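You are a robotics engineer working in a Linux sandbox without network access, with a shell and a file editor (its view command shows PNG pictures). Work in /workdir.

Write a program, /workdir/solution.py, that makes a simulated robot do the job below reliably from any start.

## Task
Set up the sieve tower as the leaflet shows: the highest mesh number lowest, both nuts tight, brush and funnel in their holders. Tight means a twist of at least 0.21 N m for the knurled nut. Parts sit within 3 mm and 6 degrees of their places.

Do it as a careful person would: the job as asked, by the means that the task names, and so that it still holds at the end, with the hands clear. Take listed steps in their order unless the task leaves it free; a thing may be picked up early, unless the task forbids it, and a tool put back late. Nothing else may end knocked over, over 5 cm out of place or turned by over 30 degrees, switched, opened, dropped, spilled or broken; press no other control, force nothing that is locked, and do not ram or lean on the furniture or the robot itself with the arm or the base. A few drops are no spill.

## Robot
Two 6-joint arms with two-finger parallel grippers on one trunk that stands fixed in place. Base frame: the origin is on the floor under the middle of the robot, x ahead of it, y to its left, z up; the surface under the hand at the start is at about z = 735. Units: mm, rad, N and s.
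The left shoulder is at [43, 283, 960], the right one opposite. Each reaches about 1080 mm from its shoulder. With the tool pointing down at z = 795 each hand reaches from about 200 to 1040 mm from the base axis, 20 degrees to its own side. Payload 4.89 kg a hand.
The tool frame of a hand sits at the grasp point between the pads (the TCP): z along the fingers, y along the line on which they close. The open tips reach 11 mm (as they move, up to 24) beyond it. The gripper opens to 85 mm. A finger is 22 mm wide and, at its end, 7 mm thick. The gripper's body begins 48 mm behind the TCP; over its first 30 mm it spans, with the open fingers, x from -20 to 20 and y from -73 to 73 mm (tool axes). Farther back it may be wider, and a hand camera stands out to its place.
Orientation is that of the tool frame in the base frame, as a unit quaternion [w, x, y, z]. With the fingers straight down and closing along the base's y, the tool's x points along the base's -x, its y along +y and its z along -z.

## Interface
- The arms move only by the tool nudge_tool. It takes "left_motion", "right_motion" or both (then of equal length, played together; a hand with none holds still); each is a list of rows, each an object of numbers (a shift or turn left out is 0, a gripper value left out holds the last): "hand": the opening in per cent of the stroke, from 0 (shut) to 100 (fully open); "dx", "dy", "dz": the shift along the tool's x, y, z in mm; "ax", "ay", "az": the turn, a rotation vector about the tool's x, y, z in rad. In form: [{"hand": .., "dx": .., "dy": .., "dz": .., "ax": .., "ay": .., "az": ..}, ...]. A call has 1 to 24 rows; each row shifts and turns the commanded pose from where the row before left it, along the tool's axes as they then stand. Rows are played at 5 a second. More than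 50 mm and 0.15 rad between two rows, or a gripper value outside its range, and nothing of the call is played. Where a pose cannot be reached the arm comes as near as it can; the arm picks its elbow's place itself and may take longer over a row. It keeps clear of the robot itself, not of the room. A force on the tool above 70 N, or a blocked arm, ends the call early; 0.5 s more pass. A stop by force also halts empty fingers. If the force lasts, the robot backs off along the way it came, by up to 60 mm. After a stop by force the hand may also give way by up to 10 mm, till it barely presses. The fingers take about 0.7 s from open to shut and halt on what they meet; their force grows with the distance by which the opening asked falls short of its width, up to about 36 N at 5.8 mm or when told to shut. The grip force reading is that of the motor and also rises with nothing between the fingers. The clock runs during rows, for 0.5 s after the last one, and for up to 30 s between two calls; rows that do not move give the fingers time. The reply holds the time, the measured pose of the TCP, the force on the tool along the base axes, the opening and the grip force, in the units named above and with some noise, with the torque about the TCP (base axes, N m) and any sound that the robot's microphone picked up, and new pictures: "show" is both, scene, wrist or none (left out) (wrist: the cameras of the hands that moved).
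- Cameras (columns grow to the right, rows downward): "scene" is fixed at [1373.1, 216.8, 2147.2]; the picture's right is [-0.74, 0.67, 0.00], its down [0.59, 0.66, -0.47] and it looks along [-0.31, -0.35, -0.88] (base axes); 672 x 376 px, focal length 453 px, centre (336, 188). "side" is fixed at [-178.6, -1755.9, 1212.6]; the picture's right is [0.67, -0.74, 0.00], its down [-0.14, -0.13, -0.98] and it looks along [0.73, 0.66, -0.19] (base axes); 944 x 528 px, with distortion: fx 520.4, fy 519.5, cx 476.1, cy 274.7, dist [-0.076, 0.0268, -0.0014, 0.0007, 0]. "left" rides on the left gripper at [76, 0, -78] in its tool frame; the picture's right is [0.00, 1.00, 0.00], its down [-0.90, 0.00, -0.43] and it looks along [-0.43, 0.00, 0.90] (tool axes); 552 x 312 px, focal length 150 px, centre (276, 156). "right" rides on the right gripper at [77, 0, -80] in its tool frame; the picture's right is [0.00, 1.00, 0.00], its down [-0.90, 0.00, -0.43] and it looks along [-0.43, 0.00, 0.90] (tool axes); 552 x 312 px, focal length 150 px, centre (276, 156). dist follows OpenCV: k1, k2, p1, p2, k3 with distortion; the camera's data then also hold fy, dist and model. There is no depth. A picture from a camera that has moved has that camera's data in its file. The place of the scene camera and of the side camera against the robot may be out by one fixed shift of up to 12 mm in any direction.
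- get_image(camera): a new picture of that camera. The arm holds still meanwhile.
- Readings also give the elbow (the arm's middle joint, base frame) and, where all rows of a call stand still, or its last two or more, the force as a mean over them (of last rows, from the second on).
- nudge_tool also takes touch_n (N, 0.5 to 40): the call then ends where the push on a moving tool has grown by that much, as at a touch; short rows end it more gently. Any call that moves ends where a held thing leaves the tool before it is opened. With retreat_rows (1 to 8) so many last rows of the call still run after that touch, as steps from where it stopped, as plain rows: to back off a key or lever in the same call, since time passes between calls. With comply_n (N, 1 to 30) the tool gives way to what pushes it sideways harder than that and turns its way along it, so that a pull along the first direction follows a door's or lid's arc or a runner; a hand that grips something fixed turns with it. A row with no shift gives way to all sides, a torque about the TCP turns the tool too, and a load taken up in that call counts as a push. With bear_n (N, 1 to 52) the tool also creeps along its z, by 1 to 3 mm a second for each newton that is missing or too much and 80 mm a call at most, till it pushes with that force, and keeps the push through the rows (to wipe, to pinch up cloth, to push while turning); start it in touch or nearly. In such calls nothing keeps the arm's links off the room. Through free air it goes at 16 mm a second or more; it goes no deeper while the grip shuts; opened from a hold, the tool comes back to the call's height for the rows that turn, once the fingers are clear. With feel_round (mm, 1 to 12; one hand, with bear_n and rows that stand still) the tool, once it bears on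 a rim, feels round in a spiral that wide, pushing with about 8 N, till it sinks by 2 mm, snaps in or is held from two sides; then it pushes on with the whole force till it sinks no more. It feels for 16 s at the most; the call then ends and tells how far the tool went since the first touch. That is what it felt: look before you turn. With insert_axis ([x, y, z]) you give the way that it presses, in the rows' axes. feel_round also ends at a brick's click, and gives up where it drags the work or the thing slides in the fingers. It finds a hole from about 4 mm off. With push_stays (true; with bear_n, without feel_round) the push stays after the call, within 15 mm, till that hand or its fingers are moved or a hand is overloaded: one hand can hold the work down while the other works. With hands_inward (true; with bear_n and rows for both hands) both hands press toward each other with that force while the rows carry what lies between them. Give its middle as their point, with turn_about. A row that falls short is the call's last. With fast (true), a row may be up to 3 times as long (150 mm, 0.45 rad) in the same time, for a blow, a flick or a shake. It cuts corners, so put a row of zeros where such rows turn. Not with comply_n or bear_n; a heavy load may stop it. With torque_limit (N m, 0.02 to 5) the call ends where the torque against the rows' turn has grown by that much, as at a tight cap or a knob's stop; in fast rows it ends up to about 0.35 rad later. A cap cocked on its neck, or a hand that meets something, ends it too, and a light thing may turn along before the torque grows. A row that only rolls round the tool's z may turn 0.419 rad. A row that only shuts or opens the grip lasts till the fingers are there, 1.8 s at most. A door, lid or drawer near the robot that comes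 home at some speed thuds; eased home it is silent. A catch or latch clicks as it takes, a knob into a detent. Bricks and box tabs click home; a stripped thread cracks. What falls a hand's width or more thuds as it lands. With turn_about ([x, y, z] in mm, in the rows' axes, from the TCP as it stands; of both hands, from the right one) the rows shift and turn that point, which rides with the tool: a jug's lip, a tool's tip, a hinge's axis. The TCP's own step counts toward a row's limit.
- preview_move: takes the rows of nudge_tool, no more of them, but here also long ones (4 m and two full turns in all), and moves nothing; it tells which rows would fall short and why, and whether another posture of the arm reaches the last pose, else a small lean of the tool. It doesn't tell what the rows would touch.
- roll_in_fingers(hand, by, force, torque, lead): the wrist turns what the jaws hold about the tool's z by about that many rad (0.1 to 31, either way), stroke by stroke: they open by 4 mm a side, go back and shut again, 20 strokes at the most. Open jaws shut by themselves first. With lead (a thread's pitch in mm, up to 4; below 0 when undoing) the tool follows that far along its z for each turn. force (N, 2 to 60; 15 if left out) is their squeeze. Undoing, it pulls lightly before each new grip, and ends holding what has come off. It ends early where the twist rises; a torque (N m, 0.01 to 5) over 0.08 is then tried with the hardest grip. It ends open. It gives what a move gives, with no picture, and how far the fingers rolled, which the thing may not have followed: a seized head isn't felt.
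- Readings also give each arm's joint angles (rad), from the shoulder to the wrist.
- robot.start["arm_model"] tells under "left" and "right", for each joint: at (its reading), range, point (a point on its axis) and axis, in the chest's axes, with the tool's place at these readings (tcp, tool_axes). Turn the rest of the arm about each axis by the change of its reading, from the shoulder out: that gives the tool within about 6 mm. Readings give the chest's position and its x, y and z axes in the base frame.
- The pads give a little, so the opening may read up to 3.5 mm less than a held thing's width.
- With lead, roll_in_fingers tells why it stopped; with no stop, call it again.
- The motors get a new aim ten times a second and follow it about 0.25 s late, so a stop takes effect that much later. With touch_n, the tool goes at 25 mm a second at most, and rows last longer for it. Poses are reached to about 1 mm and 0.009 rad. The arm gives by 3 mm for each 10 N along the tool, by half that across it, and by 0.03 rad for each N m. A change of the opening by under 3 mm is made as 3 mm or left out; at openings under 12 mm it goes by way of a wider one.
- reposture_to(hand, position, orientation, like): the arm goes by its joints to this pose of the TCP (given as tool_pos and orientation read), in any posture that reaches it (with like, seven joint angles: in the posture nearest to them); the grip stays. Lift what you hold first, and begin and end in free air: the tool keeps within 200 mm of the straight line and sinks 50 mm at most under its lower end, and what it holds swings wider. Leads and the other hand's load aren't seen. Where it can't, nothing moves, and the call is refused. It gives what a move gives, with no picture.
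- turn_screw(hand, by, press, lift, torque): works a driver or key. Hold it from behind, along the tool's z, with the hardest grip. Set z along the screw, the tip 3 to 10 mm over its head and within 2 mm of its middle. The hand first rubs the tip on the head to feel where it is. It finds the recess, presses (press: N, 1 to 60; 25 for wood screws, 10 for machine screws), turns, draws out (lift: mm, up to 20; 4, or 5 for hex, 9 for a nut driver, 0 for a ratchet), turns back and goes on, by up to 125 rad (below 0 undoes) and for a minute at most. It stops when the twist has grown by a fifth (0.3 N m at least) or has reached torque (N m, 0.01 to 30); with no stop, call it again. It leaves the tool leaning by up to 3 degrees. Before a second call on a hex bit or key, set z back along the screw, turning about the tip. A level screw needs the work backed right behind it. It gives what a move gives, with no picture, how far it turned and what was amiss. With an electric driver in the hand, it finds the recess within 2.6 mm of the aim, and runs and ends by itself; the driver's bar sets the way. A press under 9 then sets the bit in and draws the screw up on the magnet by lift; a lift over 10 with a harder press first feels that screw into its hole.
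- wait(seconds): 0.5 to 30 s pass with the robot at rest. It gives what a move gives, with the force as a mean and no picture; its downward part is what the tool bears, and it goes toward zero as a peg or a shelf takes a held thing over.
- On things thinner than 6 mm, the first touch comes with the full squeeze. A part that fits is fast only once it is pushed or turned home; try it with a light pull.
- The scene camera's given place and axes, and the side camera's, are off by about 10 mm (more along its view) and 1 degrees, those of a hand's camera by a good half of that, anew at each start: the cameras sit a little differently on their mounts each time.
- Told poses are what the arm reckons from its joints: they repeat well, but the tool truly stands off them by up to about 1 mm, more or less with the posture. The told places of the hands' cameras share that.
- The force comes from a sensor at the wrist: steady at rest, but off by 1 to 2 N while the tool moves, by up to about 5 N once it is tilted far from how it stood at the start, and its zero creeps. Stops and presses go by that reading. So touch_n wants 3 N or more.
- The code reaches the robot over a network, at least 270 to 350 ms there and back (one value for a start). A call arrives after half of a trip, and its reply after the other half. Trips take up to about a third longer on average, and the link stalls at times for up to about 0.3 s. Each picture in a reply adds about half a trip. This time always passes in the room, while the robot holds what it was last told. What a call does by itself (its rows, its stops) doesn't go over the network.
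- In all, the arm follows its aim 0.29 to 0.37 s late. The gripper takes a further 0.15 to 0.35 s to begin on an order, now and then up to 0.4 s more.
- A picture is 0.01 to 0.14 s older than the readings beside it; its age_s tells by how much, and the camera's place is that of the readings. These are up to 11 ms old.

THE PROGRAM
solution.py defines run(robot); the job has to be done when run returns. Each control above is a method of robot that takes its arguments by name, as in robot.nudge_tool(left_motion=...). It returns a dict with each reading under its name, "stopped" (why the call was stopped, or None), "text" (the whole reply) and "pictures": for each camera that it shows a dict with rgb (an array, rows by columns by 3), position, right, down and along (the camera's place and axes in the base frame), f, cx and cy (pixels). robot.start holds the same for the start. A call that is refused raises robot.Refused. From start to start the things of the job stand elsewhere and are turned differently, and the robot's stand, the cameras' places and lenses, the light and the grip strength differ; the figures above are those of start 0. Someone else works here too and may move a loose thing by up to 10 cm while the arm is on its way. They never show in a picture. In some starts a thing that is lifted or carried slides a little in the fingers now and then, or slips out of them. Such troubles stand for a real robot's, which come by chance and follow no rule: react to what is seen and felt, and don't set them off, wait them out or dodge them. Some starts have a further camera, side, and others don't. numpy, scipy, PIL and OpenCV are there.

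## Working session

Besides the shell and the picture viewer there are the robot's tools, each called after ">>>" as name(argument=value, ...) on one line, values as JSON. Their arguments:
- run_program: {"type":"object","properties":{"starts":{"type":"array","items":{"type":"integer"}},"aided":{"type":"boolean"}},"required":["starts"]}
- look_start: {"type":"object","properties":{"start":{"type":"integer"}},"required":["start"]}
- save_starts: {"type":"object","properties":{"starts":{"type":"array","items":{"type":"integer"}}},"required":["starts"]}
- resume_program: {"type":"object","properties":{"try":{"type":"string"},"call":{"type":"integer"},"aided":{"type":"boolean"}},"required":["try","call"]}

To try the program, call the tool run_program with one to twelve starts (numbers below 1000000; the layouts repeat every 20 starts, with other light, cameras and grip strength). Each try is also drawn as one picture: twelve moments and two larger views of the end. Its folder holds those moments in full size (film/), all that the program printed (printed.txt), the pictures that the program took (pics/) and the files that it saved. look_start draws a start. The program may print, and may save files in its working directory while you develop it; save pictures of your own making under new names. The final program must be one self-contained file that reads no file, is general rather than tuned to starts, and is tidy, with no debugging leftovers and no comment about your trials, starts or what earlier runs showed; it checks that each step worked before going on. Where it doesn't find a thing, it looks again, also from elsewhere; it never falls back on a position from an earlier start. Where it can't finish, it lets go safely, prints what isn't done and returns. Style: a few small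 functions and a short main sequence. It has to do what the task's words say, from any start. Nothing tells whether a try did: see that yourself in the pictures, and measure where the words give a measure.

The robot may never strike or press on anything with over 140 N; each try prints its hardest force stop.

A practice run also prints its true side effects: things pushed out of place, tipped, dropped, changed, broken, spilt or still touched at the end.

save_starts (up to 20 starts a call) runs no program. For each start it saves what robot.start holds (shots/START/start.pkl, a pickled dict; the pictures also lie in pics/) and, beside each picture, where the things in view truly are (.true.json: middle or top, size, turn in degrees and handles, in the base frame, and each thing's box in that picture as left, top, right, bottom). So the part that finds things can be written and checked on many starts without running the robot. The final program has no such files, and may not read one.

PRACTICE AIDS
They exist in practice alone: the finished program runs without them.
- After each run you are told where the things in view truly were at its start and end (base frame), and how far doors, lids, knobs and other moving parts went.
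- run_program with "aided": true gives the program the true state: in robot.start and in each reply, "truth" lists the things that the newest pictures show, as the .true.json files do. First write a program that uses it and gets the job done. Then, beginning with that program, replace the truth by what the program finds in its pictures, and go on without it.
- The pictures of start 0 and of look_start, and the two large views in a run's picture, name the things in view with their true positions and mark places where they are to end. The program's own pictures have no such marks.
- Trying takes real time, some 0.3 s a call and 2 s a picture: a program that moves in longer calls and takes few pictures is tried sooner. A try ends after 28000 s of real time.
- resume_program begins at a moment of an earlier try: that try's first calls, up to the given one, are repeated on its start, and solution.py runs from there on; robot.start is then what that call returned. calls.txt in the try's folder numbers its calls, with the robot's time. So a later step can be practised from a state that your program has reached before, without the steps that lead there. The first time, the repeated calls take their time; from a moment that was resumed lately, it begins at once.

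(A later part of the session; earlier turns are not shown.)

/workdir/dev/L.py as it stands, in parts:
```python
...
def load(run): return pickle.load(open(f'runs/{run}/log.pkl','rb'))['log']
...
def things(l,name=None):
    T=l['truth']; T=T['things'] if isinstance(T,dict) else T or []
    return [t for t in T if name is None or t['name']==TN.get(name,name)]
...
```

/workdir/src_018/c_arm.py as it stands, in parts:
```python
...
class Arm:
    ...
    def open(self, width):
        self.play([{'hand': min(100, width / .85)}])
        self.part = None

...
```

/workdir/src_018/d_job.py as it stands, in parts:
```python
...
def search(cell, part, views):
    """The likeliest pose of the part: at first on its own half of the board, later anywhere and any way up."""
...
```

```bash
cd /workdir && sed -n 420,460p src/d_job.py; cat src/c_arm.py; cat dev/debug.py; cat dev/L.py; cat dev/exp2.py dev/exp1.py dev/sum.py
```

```text
                tight = True
            elif move := next_move(cell, part):
                end, (arm, pose, grasp) = move
                pick(cell, part, arm, pose, grasp)
                put(cell, arm, end)
            else:
                drag_clear(cell, part)
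        except (Trouble, cell.robot.Refused) as trouble:
            print(f'{part.name}: {trouble}')
            cell.working.failures.append(cell.working.pose)
            let_go(cell)
    raise Trouble(f'the {part.name} ' + ('was not found' if part.pose is None else 'could not be put in its place'))


def prepare(cell):
    """Finds the stand, lets each arm measure it, and finds the parts."""
    left, right = cell.arms
    right.move(aimed((400, -330, 1050)))
    left.stand = find_stand(left)
    for arm in cell.arms:
        arm.stand = left.stand
        cell.use(arm)
        calibrate(cell, arm)
    survey(cell)


def run(robot):
    cell = Cell(robot)
    try:
        prepare(cell)
        for part in cell.parts:
            install(cell, part)
    except (Trouble, robot.Refused) as trouble:
        print(f'Stopped: {trouble}')
    with contextlib.suppress(Trouble, robot.Refused):
        cell.use(None)
    undone = [part.name for part in cell.parts if not part.placed]
    print('Not done: ' + ', '.join(undone) if undone else 'The sieve tower is set up.')

# ---------------------------------------------------------------- the arms

def angles_of(tool):
    """The lean (a level rotation vector) and the yaw that together turn DOWN into the tool's pose."""
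    lean = unit(np.cross(tool[:3, 2], UP)) * tilt_of(tool @ DOWN)
    level = frame(turn=-lean) @ tool @ DOWN
    return np.array([*lean[:2], math.atan2(level[1, 0], level[0, 0])])


def between(start, end, step):
    """Tool poses from start to end, at most step apart. The wrist never winds past half a turn."""
    a, b = (np.r_[pose[:3, 3], angles_of(pose)] for pose in (start, end))
    count = int(max(norm((b - a)[:3]) / step, norm((b - a)[3:]) / .1)) + 2
    return [frame(v[:3], (*v[3:5], 0)) @ yawed(v[5]) @ DOWN for v in np.linspace(a, b, count)]


def change_between(start, end):
    """The shift and the turn from one pose to another, in the axes of the first."""
    change = inv(start) @ end
    return np.r_[change[:3, 3], Rotation.from_matrix(change[:3, :3]).as_rotvec()]


def aimed(place, yaw=0, pitch=0):
    return frame(place) @ yawed(yaw) @ pitched(pitch) @ DOWN


class Arm:
    """One arm, with its own reckoning of where the stand is and how its camera sits."""

    def __init__(self, robot, name, side):
        self.robot, self.name, self.side, self.reply = robot, name, side, robot.start
        self.shoulder = np.add(robot.start['chest position'], robot.start['arm_model'][name]['point'][0])
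        self.stand, self.mount, self.balance = np.eye(4), np.zeros(6), np.ones(3)
        self.part, self.held = None, None     # what it holds, and its pose in the tool frame
        self.failures = []                    # the tool's poses at which the present step went wrong

    @property
    def pose(self):
        turn = Rotation.from_quat(np.roll(self.reply[f'{self.name}_orientation'], -1))
        return inv(self.stand) @ frame(self.reply[f'{self.name}_tool_pos'], turn.as_rotvec())

    @property
    def opening(self):
        return self.reply[f'{self.name}_gripper_width']

    def wrist(self, tool):
        """Where the three wrist joints would be, and how far the arm would stretch."""
        shoulder, last = apply(inv(self.stand), self.shoulder), apply(tool, -242 * UP)
        x, y, _ = last - shoulder
        heading = math.atan2(y, x) + self.side * math.asin(min(1, 134 / math.hypot(x, y)))
        outward = self.side * np.array([-math.sin(heading), math.cos(heading), 0])
        second = last + 100 * self.side * unit(np.cross(outward, tool[:3, 2]))
        first = second + 127 * outward
        return np.array([first, second, last]), norm(first - shoulder)

    def reaches(self, tool):
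        return 170 < self.wrist(tool)[1] < 808

    def within_reach(self, tool):
        """The pose, drawn towards the shoulder as far as need be."""
        inward = unit((apply(inv(self.stand), self.shoulder) - tool[:3, 3]) * [1, 1, 0])
        poses = (frame(inward * shift) @ tool for shift in range(0, 400, 10))
        return next((pose for pose in poses if self.reaches(pose)), tool)

    def play(self, rows, **options):
        """Plays the rows. Tells whether a touch ended them."""
        for first in range(0, len(rows), 24):
            self.reply = self.robot.nudge_tool(**{f'{self.name}_motion': rows[first:first + 24]}, **options)
            stop = self.reply['stopped']
            if stop and any(word in stop for word in ('left the tool', 'passed its limit', 'blocked')):
                raise Trouble(stop)
            if stop:
                return True
        return False

    def move(self, target, step=45, **options):
        path = between(self.pose, target, step)
        return self.play([dict(zip(('dx', 'dy', 'dz', 'ax', 'ay', 'az'), change_between(a, b).tolist()))
                          for a, b in zip(path, path[1:])], **options)

    def ease(self, target, step=12):
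        """Moves slowly and stops at a touch. One touch may be the sensor's error; a second is not."""
        if all(self.move(target, size, touch_n=5) for size in (step, 4)):
            raise Trouble('something is in the way')

    def settle(self, target):
        """Takes out what a move left of its error."""
        for _ in range(4):
            error = change_between(self.pose, target)
            if norm(error[:3]) < .35 and norm(error[3:]) < .003:
                break
            self.move(target, 5)
        if norm(change_between(self.pose, target)[:3]) > 2:
            raise Trouble('the hand did not get where it was sent')

    def open(self, width):
        self.play([{'hand': min(100, width / .85)}])
        self.part = None

    def look(self):
        return View(self, self.robot.get_image(camera=self.name)['pictures'][self.name])


# ---------------------------------------------------------------- keeping clear of things

CAMERA = np.array([77, 0, -80])
CAMERA_AND_WRIST = [corners(box) for box in ((20, 100, -22, 22, -110, -58), (-50, -20, -22, 22, -105, -72),
                                             (-40, 40, -40, 40, -240, -85))]
FIXTURES = np.vstack(
    [circle(8 if z < 915 else 4, (0, y, z))[::2] for y in (-ROD_Y, ROD_Y) for z in np.arange(ROD_TOP, 765, -12.3)]
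    + [circle(10.5, (HOLDER_X, y, z)) for y in (-HOLDER_Y, HOLDER_Y) for z in (777, HOLDER_TOP)]
    + [circle(13, (*place, z)) for place in SOCKETS for z in (761, 775)])[:, :3]


def room_gap(points):
    """How far the points are from the ground, the wall and the leaning leaflet."""
    x, y, z = np.moveaxis(points, -1, 0)
    return np.min([z - ground(points), WALL_Y - y, (LEAFLET_X - x) * .87 + (z - TABLE_TOP) * .5], 0)


class Space:
    """Tells how near an arm's hand, and what it holds, would come to the parts and the fixtures."""

    def __init__(self, arm, parts, opening, load=()):
        self.arm, self.opening = arm, opening
        self.points = np.vstack([FIXTURES] + [apply(p.pose, hull(p.kind)) for p in parts if p.pose is not None])
        self.blocks = np.array([*gripper_blocks(opening), *CAMERA_AND_WRIST, *load])
        self.faces = np.array([ConvexHull(block).equations for block in self.blocks], np.float32)
        self.slack = np.r_[.5, .5, np.full(len(self.blocks) - 2, 4), 75, 60, 60]

    def gaps(self, tool):
        """The room that is left round each block of the hand and each wrist joint."""
        local, joints = apply(inv(tool), self.points).astype(np.float32), self.arm.wrist(tool)[0]
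        local = local[norm(local[:, :2], axis=1) < 140]
        to_points = (self.faces[..., :3] @ local.T + self.faces[..., 3:]).max(1).min(1, initial=99)
        return np.r_[np.minimum(to_points, room_gap(apply(tool, self.blocks)).min(1)),
                     np.minimum(cdist(joints, self.points).min(1), room_gap(joints))] - self.slack

    def strain(self, tool):
        """How awkward it is to come straight down to this pose; infinite where it cannot be done."""
        *lean, yaw = angles_of(tool)
        top = max(1000 * inside(PLATE, tool[:3, 3], 10) - tool[2, 3], 35)
        if (abs(yaw) > 2.15 or norm(lean) > 1.15 or abs(tool[2, 1]) > .2 or self.arm.side * tool[1, 3] < -130
                or not self.arm.reaches(raised(tool, top))):
            return math.inf
        gaps = np.min([self.gaps(raised(tool, height)) for height in (0, 20, 50, 90, 140)], 0)
        if gaps.min() < 0:
            return math.inf
        repeats = sum(norm((tool - old)[:2, 3]) < 25 and norm((tool - old)[:3, :3]) < .5 for old in self.arm.failures)
        return ((np.maximum(14 - gaps, 0) ** 2).sum() / 40 + abs(yaw) + 6 * norm(lean) + 15 * abs(tool[2, 1])
                + 8 * repeats)

    def cover(self, tool, place):
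        """How much taller things stand in the way when the hand's camera looks at the place."""
        rays = self.points[self.points[:, 2] > place[2] + 25] - place
        return max(0, 20 - norm(np.cross(rays, unit(apply(tool, CAMERA) - place)), axis=1).min(initial=20)) / 2

    def clear_height(self, tool, lowest):
        """The least height at which the hand passes safely here."""
        for height in np.arange(lowest, 1130, 30):
            if self.gaps(raised(tool, height - tool[2, 3])).min() > 12:
                return height
        return max(lowest, 1040)

# ================= DEBUG (dev builds only)
import pickle, time, functools, traceback
np.set_printoptions(precision=1, suppress=True, linewidth=200)
TN={'catch pan':'catch pan','sieve 325':'purple sieve','sieve 200':'blue sieve','sieve 150':'teal sieve','sieve 100':'green sieve','sieve 80':'yellow sieve','sieve 60':'orange sieve','sieve 40':'red sieve','lid':'sieve lid','clamp bar':'clamp bar','right buffer':'rubber buffer','left buffer':'rubber buffer','right nut':'knurled nut','left nut':'knurled nut','funnel':'powder funnel','brush':'sieve brush'}
class G: after=lambda:0; cap=6000; truth=None; log=[]; tag=''; cell=None; calls=0; t0=time.time(); stand=None; out=open('dbg.txt','w'); states={}
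def P(*a): print(*a,file=G.out,flush=True)
class Proxy:
    def __init__(s,r): s.r=r; s.start=r.start; s.Refused=r.Refused
    def __getattr__(s,n):
        def f(**k):
            G.calls+=1
            if time.time()-G.t0>G.cap: raise TimeoutError('cap')
            r=getattr(s.r,n)(**k)
            if n=='get_image': G.truth=r.get('truth'); G.pic=r['pictures'][k['camera']]
            elif n=='roll_in_fingers': P('   roll',r[k['hand']+'_tool_pos'],[l for l in r['text'].split('\n') if not l.startswith(('left','right','chest'))])
            elif r['stopped'] and 'as was asked' not in r['stopped']: P('   STOP',G.calls,r['stopped'])
            if G.tag=='seat' and ('touch_n' in k or 'bear_n' in k) and (r['stopped'] or len(k.get('left_motion') or k.get('right_motion'))<24): G.touch.append(r[G.cell.working.name+'_tool_pos'][2])
            if 'sound' in r['text'] or 'heard' in r['text']: P('   SOUND',G.calls,[l for l in r['text'].split('\n') if 'sound' in l or 'heard' in l])
            G.clock=r.get('clock',getattr(G,'clock',0)); return r
        return f
def vs(part,pose,arm=None):
    T=G.truth
    if T is None or pose is None: return ''
    T=T['things'] if isinstance(T,dict) else T; arm=arm or G.cell.working
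    c=apply(arm.stand@pose,middle(part.kind)); L=[t for t in T if t['name']==TN[part.name]]
    if not L: return 'unseen'
    t=min(L,key=lambda t:norm(c-t['centre'])); return f"err {c-t['centre']} truetilt {t['tilt']}"
def desc(part,pose): return f"{apply(pose,middle(part.kind))} tilt {math.degrees(tilt_of(pose)):.0f}"
def wrap(name,before=None,after=None):
    f=globals()[name]
    def g(*a,**k):
        old=G.tag; G.tag=name
        if before: before(*a,**k)
        try: r=f(*a,**k)
        finally: G.tag=old
        if after: after(r,*a,**k)
        return r
    globals()[name]=g
_look=Arm.look
def look(s):
    v=_look(s); v.n=len(G.log)
    G.log.append(dict(tag=G.tag,part=getattr(G,'part',''),side=s.name,pic=dict(G.pic,rgb=cv2.imencode('.png',G.pic['rgb'],[16,1])[1]),truth=G.truth,T=s.stand@s.pose,w=s.opening,stand=s.stand,mount=s.mount,balance=s.balance,held=s.held,call=G.calls))
    return v
Arm.look=look
def state(cell): return dict(arms=[(a.stand,a.mount,a.balance) for a in cell.arms],parts=[(p.pose,p.placed) for p in cell.parts],working=cell.arms.index(cell.working))
def b_install(cell,part):
    G.part=part.name; G.states[G.calls]=state(cell); P(f'== {part.name} call {G.calls} clock {G.clock:.0f} real {time.time()-G.t0:.0f}')
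wrap('install',b_install)
wrap('calibrate',None,lambda r,cell,arm:P('cal',arm.name,arm.stand[:3,3],'yaw %.4f'%math.atan2(arm.stand[1,0],arm.stand[0,0]),arm.mount,arm.balance*100))
wrap('fit_stand',None,lambda r,arm,V,m:m and P('  fit_stand %.2f'%r,arm.stand[:3,3],arm.mount))
def b_fs(cell,V): G.s0=V[0].arm.stand
wrap('follow_stand',b_fs,lambda r,cell,V:np.allclose(G.s0,V[0].arm.stand) or P('  STAND moved',change_between(G.s0,V[0].arm.stand)*[1,1,1,200,200,200]))
wrap('search',None,lambda r,cell,part,views:P('  search',part.name,desc(part,r),'%.2f'%likeness(part,nearest(views,r[:3,3]),r)[0]))
wrap('survey',lambda cell:P('  survey',G.calls))
def a_cv(r,cell,part): G.views=r
wrap('close_views',None,a_cv)
def a_loc(r,cell,part):
    if not r: return
    V=G.views; P('  located',[v.n for v in V],V[0].arm.name,desc(part,part.pose),'like %.2f ex %.2f'%(likeness(part,V,part.pose)[0],exactness(part,V,part.pose)),vs(part,part.pose),'GOAL' if is_at_goal(part) else '')
wrap('locate',None,a_loc)
wrap('examine',None,lambda r,part,V,c: likeness(part,V,r)[0]>.4 or P('  MISS',[v.n for v in V],desc(part,r),'like %.2f'%likeness(part,V,r)[0],vs(part,r)))
wrap('examine_goal',None,lambda r,part,V: likeness(part,V,r)[0]>.4 or P('  MISS goal',[v.n for v in V],desc(part,r),'like %.2f'%likeness(part,V,r)[0],vs(part,r)))
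wrap('next_move',None,lambda r,cell,part:P('  plan NONE') if r is None else P('  plan',r[1][0].name,'to',r[0][:3,3],'angles',np.degrees(angles_of(r[1][1]@r[1][2]))))
def a_pick(r,cell,part,arm,pose,grasp): P('  picked',len(G.log)-1,'w',arm.opening,'shift',(arm.pose@arm.held-pose)[:3,3],vs(part,arm.pose@arm.held,arm))
wrap('pick',None,a_pick)
wrap('measure_hold',None,lambda r,arm:P('  hold',len(G.log)-1,'w',arm.opening,'change',change_between(arm.held,r)*[1,1,1,57,57,57],vs(arm.part,arm.pose@r,arm),'angles',np.degrees(angles_of(arm.pose))))
def b_seat(arm,kind,tool): G.c0=G.calls; G.touch=[]
wrap('seat',b_seat,lambda r,arm,kind,tool:P('  seated touches',len(G.touch),np.array(G.touch)-tool[2,3]-arm.stand[2,3],(arm.pose-tool)[:3,3],'F',arm.reply[arm.name+'_ft_force']))
wrap('let_go',lambda cell:P('  TROUBLE',G.calls,traceback.format_exc().split('\n')[-2],cell.working.pose[:3,3],'w',cell.working.opening))
wrap('drag_clear',None,lambda r,cell,part:P('  DRAGGED',desc(part,part.pose))); wrap('tighten'); wrap('find_stand')
_Cell=Cell
def Cell(robot): G.cell=_Cell(robot); return G.cell
_run=run
def run(robot):
    if RESUME:
        st=pickle.loads(RESUME); robot.start.update(robot.wait(seconds=.5)); robot.start.setdefault('arm_model',{h:{'point':[[60,420*s,0]]} for h,s in(('left',1),('right',-1))}); G.clock=0
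        def prepare(cell):
            for a,v in zip(cell.arms,st['arms']): a.stand,a.mount,a.balance=map(np.array,v)
            for p,v in zip(cell.parts,st['parts']): p.pose,p.placed=(None if v[0] is None else np.array(v[0])),v[1]
            cell.working=cell.arms[st['working']]
        globals()['prepare']=prepare; _i=install; globals()['install']=lambda c,p:p.placed or _i(c,p)
    try: G.start=robot.start; _run(Proxy(robot)); G.after()
    except Exception: P(traceback.format_exc()); print(traceback.format_exc())
    P(f'END calls {G.calls} clock {G.clock:.0f} real {time.time()-G.t0:.0f} pics {len(G.log)} undone',[p.name for p in G.cell.parts if not p.placed])
    pickle.dump(dict(log=G.log,states=G.states),open('log.pkl','wb'))
# offline helpers for logs of the dev build
import sys,pickle,time,types; sys.path.insert(0,'dev')
import numpy as np, cv2
np.set_printoptions(precision=2,suppress=True,linewidth=190)
exec(open('src/a_model.py').read()+open('src/b_vision.py').read()+open('src/c_arm.py').read()+open('src/d_job.py').read())
from geo import grid
TN={'catch pan':'catch pan','sieve 325':'purple sieve','sieve 200':'blue sieve','sieve 150':'teal sieve','sieve 100':'green sieve','sieve 80':'yellow sieve','sieve 60':'orange sieve','sieve 40':'red sieve','lid':'sieve lid','clamp bar':'clamp bar','right buffer':'rubber buffer','left buffer':'rubber buffer','right nut':'knurled nut','left nut':'knurled nut','funnel':'powder funnel','brush':'sieve brush'}
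PARTS={p.name:p for p in parts_in_order()}
def load(run): return pickle.load(open(f'runs/{run}/log.pkl','rb'))['log']
def view(l):
    a=types.SimpleNamespace(stand=l['stand'],mount=l['mount'],balance=l['balance'],opening=l['w'],pose=inv(l['stand'])@l['T'],held=l['held'],name=l['side'])
    v=View(a,dict(l['pic'],rgb=cv2.imdecode(l['pic']['rgb'],1))); v.l=l; return v
def things(l,name=None):
    T=l['truth']; T=T['things'] if isinstance(T,dict) else T or []
    return [t for t in T if name is None or t['name']==TN.get(name,name)]
def true_centre(l,name,near):
    L=[apply(inv(l['stand']),np.array(t['centre'],float)) for t in things(l,name)]
    return min(L,key=lambda c:norm(c-near)) if L else None
def crop(v,place,box=60,s=5,items=()):
    im=cv2.resize((v.rgb*255).astype(np.uint8),None,fx=s,fy=s,interpolation=cv2.INTER_CUBIC)
    for (kind,pose),col in zip(items,((0,255,0),(255,0,0),(0,0,255))):
        eye=(inv(pose)@v.pose)[:3,3]; e=stand_edges(eye,True) if kind is None else outline(kind,eye)
        for u in (v.pixels(apply(inv(v.pose)@pose,e[:,:3]))+.5)*s:
            if np.abs(u).max()<1e4: cv2.circle(im,(int(u[0]),int(u[1])),1,col,-1)
    m=v.pixels(apply(inv(v.pose),np.array(place,float))); a=np.clip(((m-box/2)*s).astype(int),0,[552*s-box*s,312*s-box*s])
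    return np.ascontiguousarray(im[a[1]:a[1]+box*s,a[0]:a[0]+box*s])

KEYS={0: [665.4, -219.9, 999.5, 639.5, 213.9, 1052.1], 1: [650.6, -275.2, 1060.4, 538.8, 155.0, 1091.3], 2: [596.6, -234.8, 1082.4, 535.3, 166.4, 1054.8], 3: [605.6, -52.6, 1005.5, 494.2, 371.5, 1100.8], 4: [667.3, -265.0, 1010.5, 639.7, 332.1, 998.4], 5: [608.6, -348.1, 1073.4, 535.4, 165.7, 1079.4], 6: [548.7, -114.8, 1036.9, 570.2, 398.5, 1005.3], 7: [540.3, -147.8, 1095.9, 559.4, 394.7, 1024.4], 8: [539.3, -151.8, 1059.7, 616.4, 433.8, 1021.9], 9: [569.9, -298.8, 1039.8, 695.3, 303.2, 1029.9], 10: [631.9, -309.3, 1084.8, 686.7, 278.0, 1005.5], 11: [575.3, -280.6, 1101.8, 635.4, 246.2, 1054.9], 12: [601.9, -351.0, 1001.0, 538.8, 155.0, 1092.4], 13: [648.6, -150.6, 1043.0, 600.6, 286.8, 1095.8], 14: [534.8, -167.5, 1087.5, 630.0, 252.8, 1061.6], 15: [658.5, -283.8, 1003.6, 512.9, 225.7, 1015.9], 16: [585.4, -266.9, 1102.2, 649.7, 246.6, 1096.5], 17: [705.8, -352.2, 1007.6, 543.6, 137.3, 1023.2], 18: [548.6, -115.2, 1051.6, 659.0, 428.6, 1002.4], 19: [577.5, -336.7, 1005.3, 580.3, 156.4, 1000.0]}
def which(): return min(KEYS,key=lambda k:norm(np.subtract(KEYS[k],G.start['right_tool_pos']+G.start['left_tool_pos'])))
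# after the job: measure each nut's twist again
def recheck():
    cell=G.cell
    for nut in cell.parts:
        if nut.kind is NUT and nut.placed:
            pose=goal_of(nut); way=plan(cell,nut,pose,pose,(0,))
            if not way: P('  RECHECK no way'); continue
            arm,pose,grasp=way; arm.open(42); travel(cell,arm,pose@grasp); arm.settle(pose@grasp); arm.play([{'hand':0}]); out=[]
            for k in range(8):
                arm.play([{'az':.02},{},{}]); m=arm.reply[arm.name+'_moment'][2]; out.append(m)
                if abs(m)>.24: break
            P('  RECHECK',nut.name,out); arm.open(42); change_height(arm,1010)
G.after=recheck

import glob
KEYS={16: [585.4, -266.9, 1102.2, 649.7, 246.6, 1096.5], 7: [540.3, -147.8, 1095.9, 559.4, 394.7, 1024.4], 4: [667.3, -265.0, 1010.5, 639.7, 332.1, 998.4], 3: [605.6, -52.6, 1005.5, 494.2, 371.5, 1100.8], 13: [648.6, -150.6, 1043.0, 600.6, 286.8, 1095.8], 9: [569.9, -298.8, 1039.8, 695.3, 303.2, 1029.9]}
_install=install
def which(): return min(KEYS,key=lambda k:norm(np.subtract(KEYS[k],G.start['right_tool_pos']+G.start['left_tool_pos'])))
class Done(Exception): pass
def install(cell,part):
    s=which(); want={16:['clamp bar','funnel'],7:['right nut','left nut'],4:['right nut'],3:['catch pan','sieve 325','funnel'],13:['clamp bar','right buffer','left buffer'],9:['clamp bar','funnel']}[s]
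    if part.name in want:
        try: _install(cell,part)
        except Done: part.placed=True
_seat=seat
def seat(arm,kind,tool):
    if kind is not NUT: return _seat(arm,kind,tool)
    z=lambda:round(arm.pose[2,3]-tool[2,3],1)
    _seat(arm,kind,tool); P('  EXP after seat',z())
    arm.move(raised(arm.pose,-10),2,touch_n=5); P('  EXP after press',z(),arm.reply[arm.name+'_ft_force'])
    arm.play([{}, {}], bear_n=10, feel_round=3, insert_axis=(-tool[2, :3]).tolist()); P('  EXP after feel',z(),arm.reply['stopped'],arm.reply[arm.name+'_ft_force'])
    arm.move(raised(arm.pose,-10),2,touch_n=5); P('  EXP after press',z())
    p=arm.part; arm.open(44); arm.move(raised(arm.pose,60),20); arm.look(); P('  EXP truth',[t for t in G.truth if 'nut' in t['name']] if isinstance(G.truth,list) else [t for t in G.truth['things'] if 'nut' in t['name']]); p.pose=goal_of(p); raise Done
import sys,re,glob
import numpy as np
for d in sys.argv[1:]:
    print('#####',d); cur=[]; 
    def flush():
        if not cur: return
        txt=''.join(cur); nut='nut' in cur[0]
        odd=len(re.findall('located',txt))!=2+nut or re.search(r'TROUBLE|MISS|SOUND|survey|Error|STAND|DRAG|truetilt [1-9]\d',txt) or re.search(r'seated touches ([5-9]|\d\d)',txt)
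        for l in cur:
            m=re.search(r'err \[([^\]]*)\]',l)
            if m and np.abs(np.array(m.group(1).split(),float)).max()>2.7: odd=True
            m=re.search(r'change \[([^\]]*)\]',l)
            if m and np.abs(np.array(m.group(1).split(),float)).max()>2: odd=True
        if odd: print(re.sub(' +',' ',txt).replace('; the commanded pose is now the measured one',''),end='')
    for l in open(d+'/dbg.txt'):
        if l.startswith('=='): flush(); cur=[l]
        elif l.startswith('END'): flush(); cur=[]; print(l,end='')
        elif cur: cur.append(l)
        elif l.startswith('cal') or re.search('Error|TROUBLE|STOP',l) or ('search' in l and (float(l.split()[-1])<.45)): print(re.sub(' +',' ',l),end='')
    flush()
```

```bash
cd /workdir; ls runs | tail -30; cat dev/ed.py
```

```text
011_start4
012_start4
013_start4
014_start4
015_start2
015_start4
016_start0
016_start11
016_start13
016_start14
016_start16
016_start7
017_start13
017_start16
017_start3
017_start4
017_start7
017_start9
018_start21
018_start23
018_start27
018_start29
018_start30
018_start31
018_start33
018_start34
018_start35
018_start36
018_start37
018_start38
def ed(f,*pairs):
    s=open('/workdir/src/'+f if '/' not in f else f).read()
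    for a,b in zip(pairs[::2],pairs[1::2]):
        assert s.count(a)==1,(f,s.count(a),a)
        s=s.replace(a,b)
    open('/workdir/src/'+f if '/' not in f else f,'w').write(s)
def cut(f,a,b,new):
    p='/workdir/src/'+f if '/' not in f else f; s=open(p).read(); i=s.index(a); j=s.index(b,i+1) if b else len(s)
    open(p,'w').write(s[:i]+new+s[j:])
```

```bash
cd /workdir && head -70 runs/018_start38/dbg.txt | cut -c1-200; grep -h -A12 'roll' runs/018_start21/dbg.txt | cut -c1-330 | head -40; grep RECHECK runs/018*/dbg.txt
```

```text
  fit_stand 0.84 [627.1 148.2   0. ] [ 0.   5.4  5.3 -1.   1.5  0.6]
  fit_stand 0.84 [627.1 148.1   0.4] [ 0.2  5.   4.9 -1.2  1.5  0.6]
cal left [627.1 148.1   0.4] yaw 0.0003 [ 0.2  5.   4.9 -1.2  1.5  0.6] [97.7 92.3 98.1]
  fit_stand 0.84 [626.2 147.8   0. ] [ 7.7  4.9 -4.1 -0.4 -0.8 -0.5]
  fit_stand 0.85 [626.2 147.8  -0.1] [ 7.7  4.4 -4.3 -0.5 -0.8 -0.5]
cal right [626.2 147.8  -0.1] yaw -0.0012 [ 7.7  4.4 -4.3 -0.5 -0.8 -0.5] [105.6 103.7 109.2]
  survey 80
  search sieve 325 [-99.6 264.2 757. ] tilt 0 0.88
  search sieve 200 [ 73.  355.8 757. ] tilt 0 0.83
  search sieve 150 [-188.6  264.7  757. ] tilt 0 0.78
  search sieve 100 [ 76.1 252.7 757. ] tilt 0 0.82
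  search sieve 80 [-170.4  372.5  757. ] tilt 0 0.86
  search sieve 60 [ 47.7 160.9 757. ] tilt 0 0.81
  search sieve 40 [-180.7  127.1  757. ] tilt 0 0.83
  search catch pan [-207.3  -24.3  747.5] tilt 0 0.55
  search lid [-179.7 -128.8  758.5] tilt 0 0.50
  search clamp bar [ -65.7 -250.   752. ] tilt 0 0.93
  search right buffer [-166.9 -336.8  753. ] tilt 0 0.77
  search left buffer [  84.5 -225.6  753. ] tilt 0 0.73
  search right nut [ -18.5 -219.7  753.5] tilt 0 0.85
  search left nut [  40.6 -375.4  753.5] tilt 0 0.75
  search funnel [  77.4 -151.6  780. ] tilt 0 0.50
  search brush [   4.1 -304.7  794.7] tilt 0 0.57
== catch pan call 102 clock 170 real 334
  MISS [27, 28] [-210.6  -24.4  757.3] tilt 25 like 0.36 err [-30.6 105.6  -1.3] truetilt 0
  survey 110
  search catch pan [ -2.7  -0.3 775.5] tilt 0 0.69
  located [37, 38] right [ -3.   -2.4 783.5] tilt 0 like 0.47 ex 0.39 err [176.2 127.4  24.4] truetilt 0 
  plan right to [  0.    0.  763.5] angles [  0.3  -0.2 -59.8]
  TROUBLE 156 <run_path>.Trouble: the catch pan is not seen between the fingers [ -3.4  -2.3 800.2] w 75.1
  located [40, 41] right [ -4.2  -3.4 781.9] tilt 3 like 0.45 ex 0.39 err [175.  126.4  22.8] truetilt 0 
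  plan left to [-140.    0.  747.] angles [ -5.5  -8.9 -45.2]
  TROUBLE 185 <run_path>.Trouble: the catch pan is not seen between the fingers [ -5.9  -2.3 800.8] w 75.1
  MISS [43, 44] [ -1.9  -2.8 775.5] tilt 0 like 0.30 err [178.1 127.3  16.9] truetilt 0
  survey 195
  search catch pan [-207.4  -24.3  747.5] tilt 0 0.53
  MISS [53, 54] [-212.1  -25.5  760.1] tilt 25 like 0.31 err [-32.9 104.5   1. ] truetilt 0
  MISS [55, 56] [ -1.6  -2.1 775.5] tilt 0 like 0.33 err [177.7 127.7  16.4] truetilt 0
  survey 238
  search catch pan [-179.4  151.5  759.5] tilt 0 0.18
  located [65, 66] left [-185.   135.   759.5] tilt 0 like 0.43 ex 0.25 err [ -4.9 265.1   0.9] truetilt 0 
  plan left to [  0.    0.  763.5] angles [ -0.   -0.  -59.9]
  picked 67 w 57.1 shift [0.9 0.1 0. ] err [ -4.1 265.1   0.9] truetilt 0
  hold 68 w 57.1 change [0. 0. 0. 0. 0. 0.] err [180.  130.5  38.3] truetilt 0 angles [ 0.   0.3 45. ]
   STOP 303 stopped in row 2 (left hand): it sank and bears again, or is held from two sides; the commanded pose is now the measured one
  seated touches 6 [5.8 5.8 4.4 4.2 1.1 1.1] [-5.6 -4.6  1.1] F [0.3, -0.7, 0.1]
  MISS goal [69, 70] [ -0.   -0.6 774.6] tilt 2 like 0.27 err [180.  129.5  15.9] truetilt 0
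  located [69, 70] left [  0.4   2.8 775.5] tilt 180 like 0.79 ex 0.49 err [180.4 132.9  16.9] truetilt 0 
  plan NONE
  DRAGGED [ 18.4   2.8 775.5] tilt 180
  located [71, 72] left [  0.1   0.6 786.9] tilt 4 like 0.58 ex 0.39 err [180.1 130.8  28.2] truetilt 0 
  plan left to [  0.    0.  763.5] angles [ 0.7  4.  49.7]
  TROUBLE 350 <run_path>.Trouble: the catch pan is not seen between the fingers [  0.9   0.6 803.4] w 75.1
  located [74, 75] left [  3.4  -5.4 788.3] tilt 7 like 0.64 ex 0.40 err [183.5 124.7  29.7] truetilt 0 
  plan right to [-140.    0.  747.] angles [ -3.   -3.4 -40.7]
  TROUBLE 387 <run_path>.Trouble: the catch pan is not seen between the fingers [  3.2  -5.8 806.7] w 75.1
  located [77, 78] right [ -1.7   1.7 773.7] tilt 3 like 0.57 ex 0.47 err [177.5 131.5  14.7] truetilt 0 GOAL
== sieve 325 call 404 clock 888 real 1008
  located [79, 80] left [-99.2 264.2 757. ] tilt 0 like 0.90 ex 0.61 err [0.8 0.3 0.4] truetilt 0 
  plan left to [  0.    0.  783.5] angles [-0.  -0.  -1.5]
  picked 81 w 58.8 shift [-0.3 -0.2  0. ] err [0.5 0.1 0.4] truetilt 0
  hold 82 w 58.8 change [0. 0. 0. 0. 0. 0.] err [-0.2 -0.8  0.4] truetilt 0 angles [  0.2  -0.4 -44.9]
  seated touches 1 [-4.8] [ 0.5  0.2 -4.8] F [-0.2, -0.5, 1.7]
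  located [83, 84] left [  0.6   0.3 790.2] tilt 1 like 0.84 ex 0.58 err [ 0.7 -0.5  1.6] truetilt 0 GOAL
== sieve 200 call 453 clock 995 real 1098
  located [85, 86] left [ 71.8 354.2 757. ] tilt 0 like 0.88 ex 0.58 err [0.8 0.3 0.4] truetilt 0 
  plan left to [  0.    0.  798.5] angles [ 0.  -0.  -1.2]
  picked 87 w 58.8 shift [-0.4 -0.2  0. ] err [0.3 0.2 0.4] truetilt 0
  hold 88 w 58.8 change [0. 0. 0. 0. 0. 0.] err [-0.1 -0.4  0.5] truetilt 1 angles [  0.1   0.2 -45.2]
  seated touches 1 [-4.1] [-0.4 -0.1 -4.1] F [-0.1, -0.6, 0.3]
   roll [725.7, -22.1, 965.0] ['clock: 1893.1', 'fingers rolled: 17.977', 'strokes: 7']
   roll [725.7, -21.6, 962.6] ['clock: 1958.8', 'fingers rolled: 15.708', 'strokes: 6']
   roll [725.9, -21.8, 961.9] ['clock: 1996.5', 'fingers rolled: 4.171', 'strokes: 4', 'stopped: the twist at the wrist rose to the torque asked for']
  located [117, 118] right [  0.3 -70.2 940.2] tilt 0 like 0.66 ex 0.59 err [ 0.5  0.6 -1.2] truetilt 0 GOAL
== left nut call 864 clock 2010 real 2517
  located [119, 120] right [  -7.8 -378.1  753.5] tilt 0 like 0.80 ex 0.75 err [0.4 0.6 1. ] truetilt 0 
  plan right to [  0.  70. 935.] angles [-0.  -0.  30.4]
  picked 121 w 25.9 shift [ 0.5  0.1 -0. ] err [0.9 0.6 1. ] truetilt 0
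  hold 122 w 25.9 change [0. 0. 0. 0. 0. 0.] err [0.2 0.1 0.9] truetilt 1 angles [-0.2 -0.2  0.1]
  seated touches 1 [7.9] [ 0.4 -0.5  7.9] F [-0.3, -0.4, 0.3]
  located [123, 124] left [ -0.2  70.2 948.7] tilt 0 like 0.74 ex 0.76 err [-0.8 -1.3  0.2] truetilt 0 
   roll [725.6, 118.1, 965.6] ['clock: 2199.8', 'fingers rolled: 18.675', 'strokes: 7']
   roll [725.5, 117.6, 963.4] ['clock: 2264.7', 'fingers rolled: 15.708', 'strokes: 6']
   roll [725.5, 117.4, 963.0] ['clock: 2299.8', 'fingers rolled: 3.491', 'strokes: 4', 'stopped: the twist at the wrist rose to the torque asked for']
  located [125, 126] left [ -0.5  70.7 940.4] tilt 0 like 0.68 ex 0.68 err [-1.  -0.9 -1.1] truetilt 0 GOAL
== funnel call 934 clock 2312 real 3191
  located [127, 128] right [  77.1 -150.5  780. ] tilt 0 like 0.60 ex 0.42 err [0.3 0.2 0.5] truetilt 0 
  plan right to [-56. -66. 763.] angles [ 24.8 -14.3  60. ]
  picked 129 w 42.9 shift [ 0.8 -0.1  0. ] err [0.9 0.3 0.5] truetilt 0
  hold 130 w 42.9 change [0. 0. 0. 0. 0. 0.] err [ 0.9 -0.6  0.2] truetilt 1 angles [ -0.1 -28.7  -0.4]
  seated touches 1 [0.] [ 0.1 -0.2  0. ] F [0.4, -1.0, 0.9]
  located [131, 132] right [-55.9 -65.3 796.5] tilt 1 like 0.49 ex 0.44 err [0.4 0.4 1.1] truetilt 0 GOAL
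== brush call 979 clock 2408 real 3312
  located [133, 134] right [   4.1 -304.7  794.7] tilt 0 like 0.59 ex 0.60 err [0.3 1.  0.3] truetilt 0 
  plan right to [-56.  66. 763.] angles [  0.1 -28.6   0.2]
  picked 135 w 12.2 shift [ 4.3 -0.1  0. ] err [4.8 1.1 0.3] truetilt 0
runs/018_start21/dbg.txt:  RECHECK right nut [0.06, 0.08, 0.05, 0.0, -0.08, -0.04, -0.11, -0.15]
runs/018_start21/dbg.txt:  RECHECK left nut [0.08, 0.06, 0.01, -0.01, -0.05, -0.03, -0.24, -0.16]
runs/018_start23/dbg.txt:  RECHECK right nut [0.3]
runs/018_start23/dbg.txt:  RECHECK left nut [-0.05, -0.1, -0.07, -0.11, -0.11, -0.18, -0.15, -0.21]
runs/018_start27/dbg.txt:  RECHECK right nut [0.07, 0.05, 0.06, -0.03, 0.02, -0.11, -0.06, -0.03]
runs/018_start27/dbg.txt:  RECHECK left nut [0.21, 0.28]
runs/018_start29/dbg.txt:  RECHECK right nut [0.03, -0.05, -0.02, -0.05, -0.09, -0.12, -0.17, -0.05]
runs/018_start29/dbg.txt:  RECHECK left nut [0.04, -0.01, -0.02, -0.12, -0.15, -0.06, 0.07, 0.23]
runs/018_start30/dbg.txt:  RECHECK right nut [0.22, 0.33]
runs/018_start30/dbg.txt:  RECHECK left nut [0.24, 0.18, 0.12, 0.18, 0.05, 0.14, 0.08, 0.12]
runs/018_start31/dbg.txt:  RECHECK right nut [0.45]
runs/018_start31/dbg.txt:  RECHECK left nut [0.28]
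runs/018_start33/dbg.txt:  RECHECK right nut [0.28]
runs/018_start33/dbg.txt:  RECHECK left nut [-0.1, -0.07, -0.07, -0.13, -0.15, -0.1, 0.09, 0.17]
runs/018_start34/dbg.txt:  RECHECK right nut [0.33]
runs/018_start34/dbg.txt:  RECHECK left nut [0.34]
runs/018_start35/dbg.txt:  RECHECK right nut [0.24, 0.2, 0.24, 0.28]
runs/018_start35/dbg.txt:  RECHECK left nut [0.06, 0.02, -0.01, -0.12, -0.02, -0.04, -0.16, -0.19]
runs/018_start36/dbg.txt:  RECHECK right nut [0.15, 0.19, 0.18, 0.14, 0.13, 0.15, 0.13, 0.11]
runs/018_start36/dbg.txt:  RECHECK left nut [-0.05, -0.02, -0.03, -0.06, -0.04, -0.07, -0.12, 0.03]
runs/018_start37/dbg.txt:  RECHECK right nut [0.38]
runs/018_start37/dbg.txt:  RECHECK left nut [0.1, 0.03, 0.0, 0.03, 0.0, -0.11, -0.06, 0.0]
```

```bash
cd /workdir && for s in 21 23 27 29 30 31 33 34 35 36 37 38; do echo -n "$s: "; grep -m17 '  search' runs/018_start$s/dbg.txt | head -16 | awk '{printf "%s%s:%s ", $2,$3,$NF}'; echo; done
```

```text
21: sieve325:0.80 sieve200:0.81 sieve150:0.81 sieve100:0.83 sieve80:0.69 sieve60:0.83 sieve40:0.85 catchpan:0.72 lid[-200.1:0.72 clampbar:0.84 rightbuffer:0.71 leftbuffer:0.51 rightnut:0.86 leftnut:0.77 funnel[:0.54 brush[:0.46 
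23: sieve325:0.88 sieve200:0.61 sieve150:0.81 sieve100:0.79 sieve80:0.87 sieve60:0.83 sieve40:0.87 catchpan:0.79 lid[-190.5:0.70 clampbar:0.92 rightbuffer:0.72 leftbuffer:0.72 rightnut:0.87 leftnut:0.83 funnel[:0.62 brush[:0.53 
27: sieve325:0.86 sieve200:0.78 sieve150:0.78 sieve100:0.78 sieve80:0.88 sieve60:0.83 sieve40:0.85 catchpan:0.75 lid[-194.3:0.72 clampbar:0.93 rightbuffer:0.73 leftbuffer:0.72 rightnut:0.85 leftnut:0.39 funnel[-195.2:0.73 brush[:0.60 
29: sieve325:0.83 sieve200:0.81 sieve150:0.75 sieve100:0.75 sieve80:0.82 sieve60:0.83 sieve40:0.80 catchpan:0.62 lid[-177.2:0.71 clampbar:0.79 rightbuffer:0.70 leftbuffer:0.68 rightnut:0.85 leftnut:0.80 funnel[:0.66 brush[:0.55 
30: sieve325:0.85 sieve200:0.83 sieve150:0.82 sieve100:0.77 sieve80:0.58 sieve60:0.74 sieve40:0.86 catchpan:0.73 lid[-187.2:0.71 clampbar:0.92 rightbuffer:0.72 leftbuffer:0.70 rightnut:0.73 leftnut:0.65 funnel[:0.56 brush[:0.52 
31: sieve325:0.83 sieve200:0.87 sieve150:0.83 sieve100:0.84 sieve80:0.85 sieve60:0.86 sieve40:0.53 catchpan:0.76 lid[-145.8:0.76 clampbar:0.88 rightbuffer:0.72 leftbuffer:0.62 rightnut:0.76 leftnut:0.55 funnel[:0.56 brush[:0.56 
33: sieve325:0.84 sieve200:0.87 sieve150:0.84 sieve100:0.77 sieve80:0.55 sieve60:0.84 sieve40:0.85 catchpan:0.76 lid[:0.75 clampbar:0.88 rightbuffer:0.69 leftbuffer:0.41 rightnut:0.84 leftnut:0.80 funnel[:0.57 brush[:0.56 
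34: sieve325:0.87 sieve200:0.84 sieve150:0.84 sieve100:0.83 sieve80:0.88 sieve60:0.84 sieve40:0.86 catchpan:0.74 lid[-216.2:0.48 clampbar:0.94 rightbuffer:0.78 leftbuffer:0.67 rightnut:0.78 leftnut:0.52 funnel[:0.69 brush[:0.57 
35: sieve325:0.88 sieve200:0.85 sieve150:0.84 sieve100:0.83 sieve80:0.68 sieve60:0.84 sieve40:0.87 catchpan:0.74 lid[-184.5:0.75 clampbar:0.93 rightbuffer:0.78 leftbuffer:0.64 rightnut:0.80 leftnut:0.71 funnel[:0.56 brush[:0.59 
36: sieve325:0.86 sieve200:0.83 sieve150:0.79 sieve100:0.77 sieve80:0.83 sieve60:0.77 sieve40:0.84 catchpan:0.69 lid[-213.1:0.40 clampbar:0.87 rightbuffer:0.79 leftbuffer:0.77 rightnut:0.88 leftnut:0.86 funnel[:0.76 brush[:0.59 
37: sieve325:0.89 sieve200:0.84 sieve150:0.84 sieve100:0.83 sieve80:0.87 sieve60:0.83 sieve40:0.88 catchpan:0.72 lid[-146.:0.79 clampbar:0.92 rightbuffer:0.77 leftbuffer:0.49 rightnut:0.86 leftnut:0.70 funnel[:0.55 brush[:0.62 
38: sieve325:0.88 sieve200:0.83 sieve150:0.78 sieve100:0.82 sieve80:0.86 sieve60:0.81 sieve40:0.83 catchpan:0.55 lid[-179.7:0.50 clampbar:0.93 rightbuffer:0.77 leftbuffer:0.73 rightnut:0.85 leftnut:0.75 funnel[:0.50 brush[:0.57 
```

```bash
cd /workdir && cat > dev/t7.py <<'E'
import re,glob,collections,numpy as np
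D=collections.defaultdict(list)
for f in glob.glob('runs/01[678]*/dbg.txt'):
    part=None
    for l in open(f):
        if l.startswith('=='): part=re.sub(r'\d+|left |right ','',l[3:l.index(' call')]).strip()
        m=re.search(r'located.*tilt (\d+) like (\S+) ex (\S+) err \[([^\]]*)\]',l)
        if m:
            e=np.abs(np.array(m.group(4).split(),float)).max()
            D[part,'GOAL' in l,e<5].append((float(m.group(2)),float(m.group(3)),int(m.group(1)),f[5:-8]))
for k in sorted(D):
    v=sorted(D[k]); print(k,len(v),'median',v[len(v)//2][:2],'low' if k[2] else 'high',(v[:3] if k[2] else v[-3:]),'minex',min(x[1] for x in v))
E
python3 dev/t7.py; python3 - <<'E'
exec(open('/workdir/dev/L.py').read())
L=load('018_start21'); print([t for t in things(L[-1]) if 'nut' in t['name']]); print([t for t in things(L[-8]) if 'nut' in t['name']])
E
```

```text
('brush', False, np.True_) 12 median (0.6, 0.64) low [(0.58, 0.55, 0, '018_start30'), (0.58, 0.61, 0, '016_start0'), (0.59, 0.6, 0, '018_start21')] minex 0.55
('brush', True, np.True_) 12 median (0.5, 0.58) low [(0.45, 0.48, 1, '018_start36'), (0.47, 0.53, 0, '016_start0'), (0.48, 0.6, 0, '018_start27')] minex 0.48
('buffer', False, np.True_) 67 median (0.76, 0.78) low [(0.51, 0.54, 92, '017_start13'), (0.51, 0.54, 93, '017_start13'), (0.51, 0.54, 93, '017_start13')] minex 0.49
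('buffer', True, np.True_) 33 median (0.64, 0.67) low [(0.48, 0.4, 2, '016_start11'), (0.55, 0.62, 0, '018_start31'), (0.6, 0.63, 0, '018_start30')] minex 0.4
('catch pan', False, np.False_) 6 median (0.58, 0.39) high [(0.58, 0.39, 4, '018_start38'), (0.64, 0.4, 7, '018_start38'), (0.79, 0.49, 180, '018_start38')] minex 0.25
('catch pan', False, np.True_) 19 median (0.79, 0.58) low [(0.74, 0.6, 0, '018_start29'), (0.75, 0.6, 0, '018_start30'), (0.75, 0.66, 0, '016_start7')] minex 0.58
('catch pan', True, np.False_) 1 median (0.57, 0.47) high [(0.57, 0.47, 3, '018_start38')] minex 0.47
('catch pan', True, np.True_) 18 median (0.73, 0.7) low [(0.62, 0.48, 1, '018_start29'), (0.65, 0.51, 1, '016_start0'), (0.65, 0.59, 1, '016_start11')] minex 0.48
('clamp bar', False, np.True_) 38 median (0.87, 0.75) low [(0.48, 0.32, 0, '016_start0'), (0.52, 0.4, 0, '016_start14'), (0.8, 0.73, 0, '018_start31')] minex 0.32
('clamp bar', True, np.True_) 19 median (0.67, 0.7) low [(0.6, 0.64, 0, '016_start14'), (0.61, 0.67, 0, '018_start34'), (0.63, 0.67, 1, '016_start11')] minex 0.64
('funnel', False, np.True_) 15 median (0.64, 0.43) low [(0.58, 0.48, 0, '018_start35'), (0.59, 0.45, 0, '018_start37'), (0.6, 0.42, 0, '018_start21')] minex 0.39
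('funnel', True, np.True_) 15 median (0.53, 0.56) low [(0.49, 0.44, 1, '018_start21'), (0.5, 0.44, 1, '018_start29'), (0.5, 0.46, 2, '018_start23')] minex 0.44
('lid', False, np.True_) 21 median (0.73, 0.69) low [(0.66, 0.57, 0, '016_start7'), (0.69, 0.55, 0, '018_start23'), (0.69, 0.63, 18, '016_start14')] minex 0.48
('lid', True, np.True_) 17 median (0.68, 0.59) low [(0.58, 0.49, 3, '018_start23'), (0.64, 0.54, 2, '018_start29'), (0.65, 0.61, 3, '016_start13')] minex 0.49
('nut', False, np.True_) 104 median (0.77, 0.76) low [(0.6, 0.71, 89, '018_start27'), (0.61, 0.67, 89, '016_start7'), (0.63, 0.67, 90, '017_start7')] minex 0.59
('nut', True, np.True_) 37 median (0.69, 0.56) low [(0.62, 0.62, 2, '016_start7'), (0.62, 0.63, 4, '016_start7'), (0.63, 0.7, 0, '018_start31')] minex 0.54
('sieve', False, np.True_) 165 median (0.85, 0.65) low [(0.73, 0.53, 0, '018_start29'), (0.75, 0.57, 0, '016_start7'), (0.75, 0.58, 0, '018_start29')] minex 0.46
('sieve', True, np.True_) 128 median (0.84, 0.58) low [(0.72, 0.52, 1, '018_start29'), (0.75, 0.54, 1, '018_start29'), (0.76, 0.53, 1, '016_start14')] minex 0.49
[{'name': 'knurled nut', 'centre': [726.0, 118.0, 942.0], 'size': [28.0, 28.0, 13.0], 'yaw': -171.0, 'tilt': 0, 'foot_top_z': [935.0, 948.0]}, {'name': 'knurled nut', 'centre': [726.0, -22.0, 942.0], 'size': [28.0, 28.0, 13.0], 'yaw': -36.0, 'tilt': 0, 'foot_top_z': [935.0, 948.0]}]
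[{'name': 'knurled nut', 'centre': [726.0, 118.0, 942.0], 'size': [28.0, 28.0, 13.0], 'yaw': -171.0, 'tilt': 0, 'foot_top_z': [935.0, 948.0]}, {'name': 'knurled nut', 'centre': [726.0, -22.0, 942.0], 'size': [28.0, 28.0, 13.0], 'yaw': -36.0, 'tilt': 0, 'foot_top_z': [935.0, 948.0]}]
```

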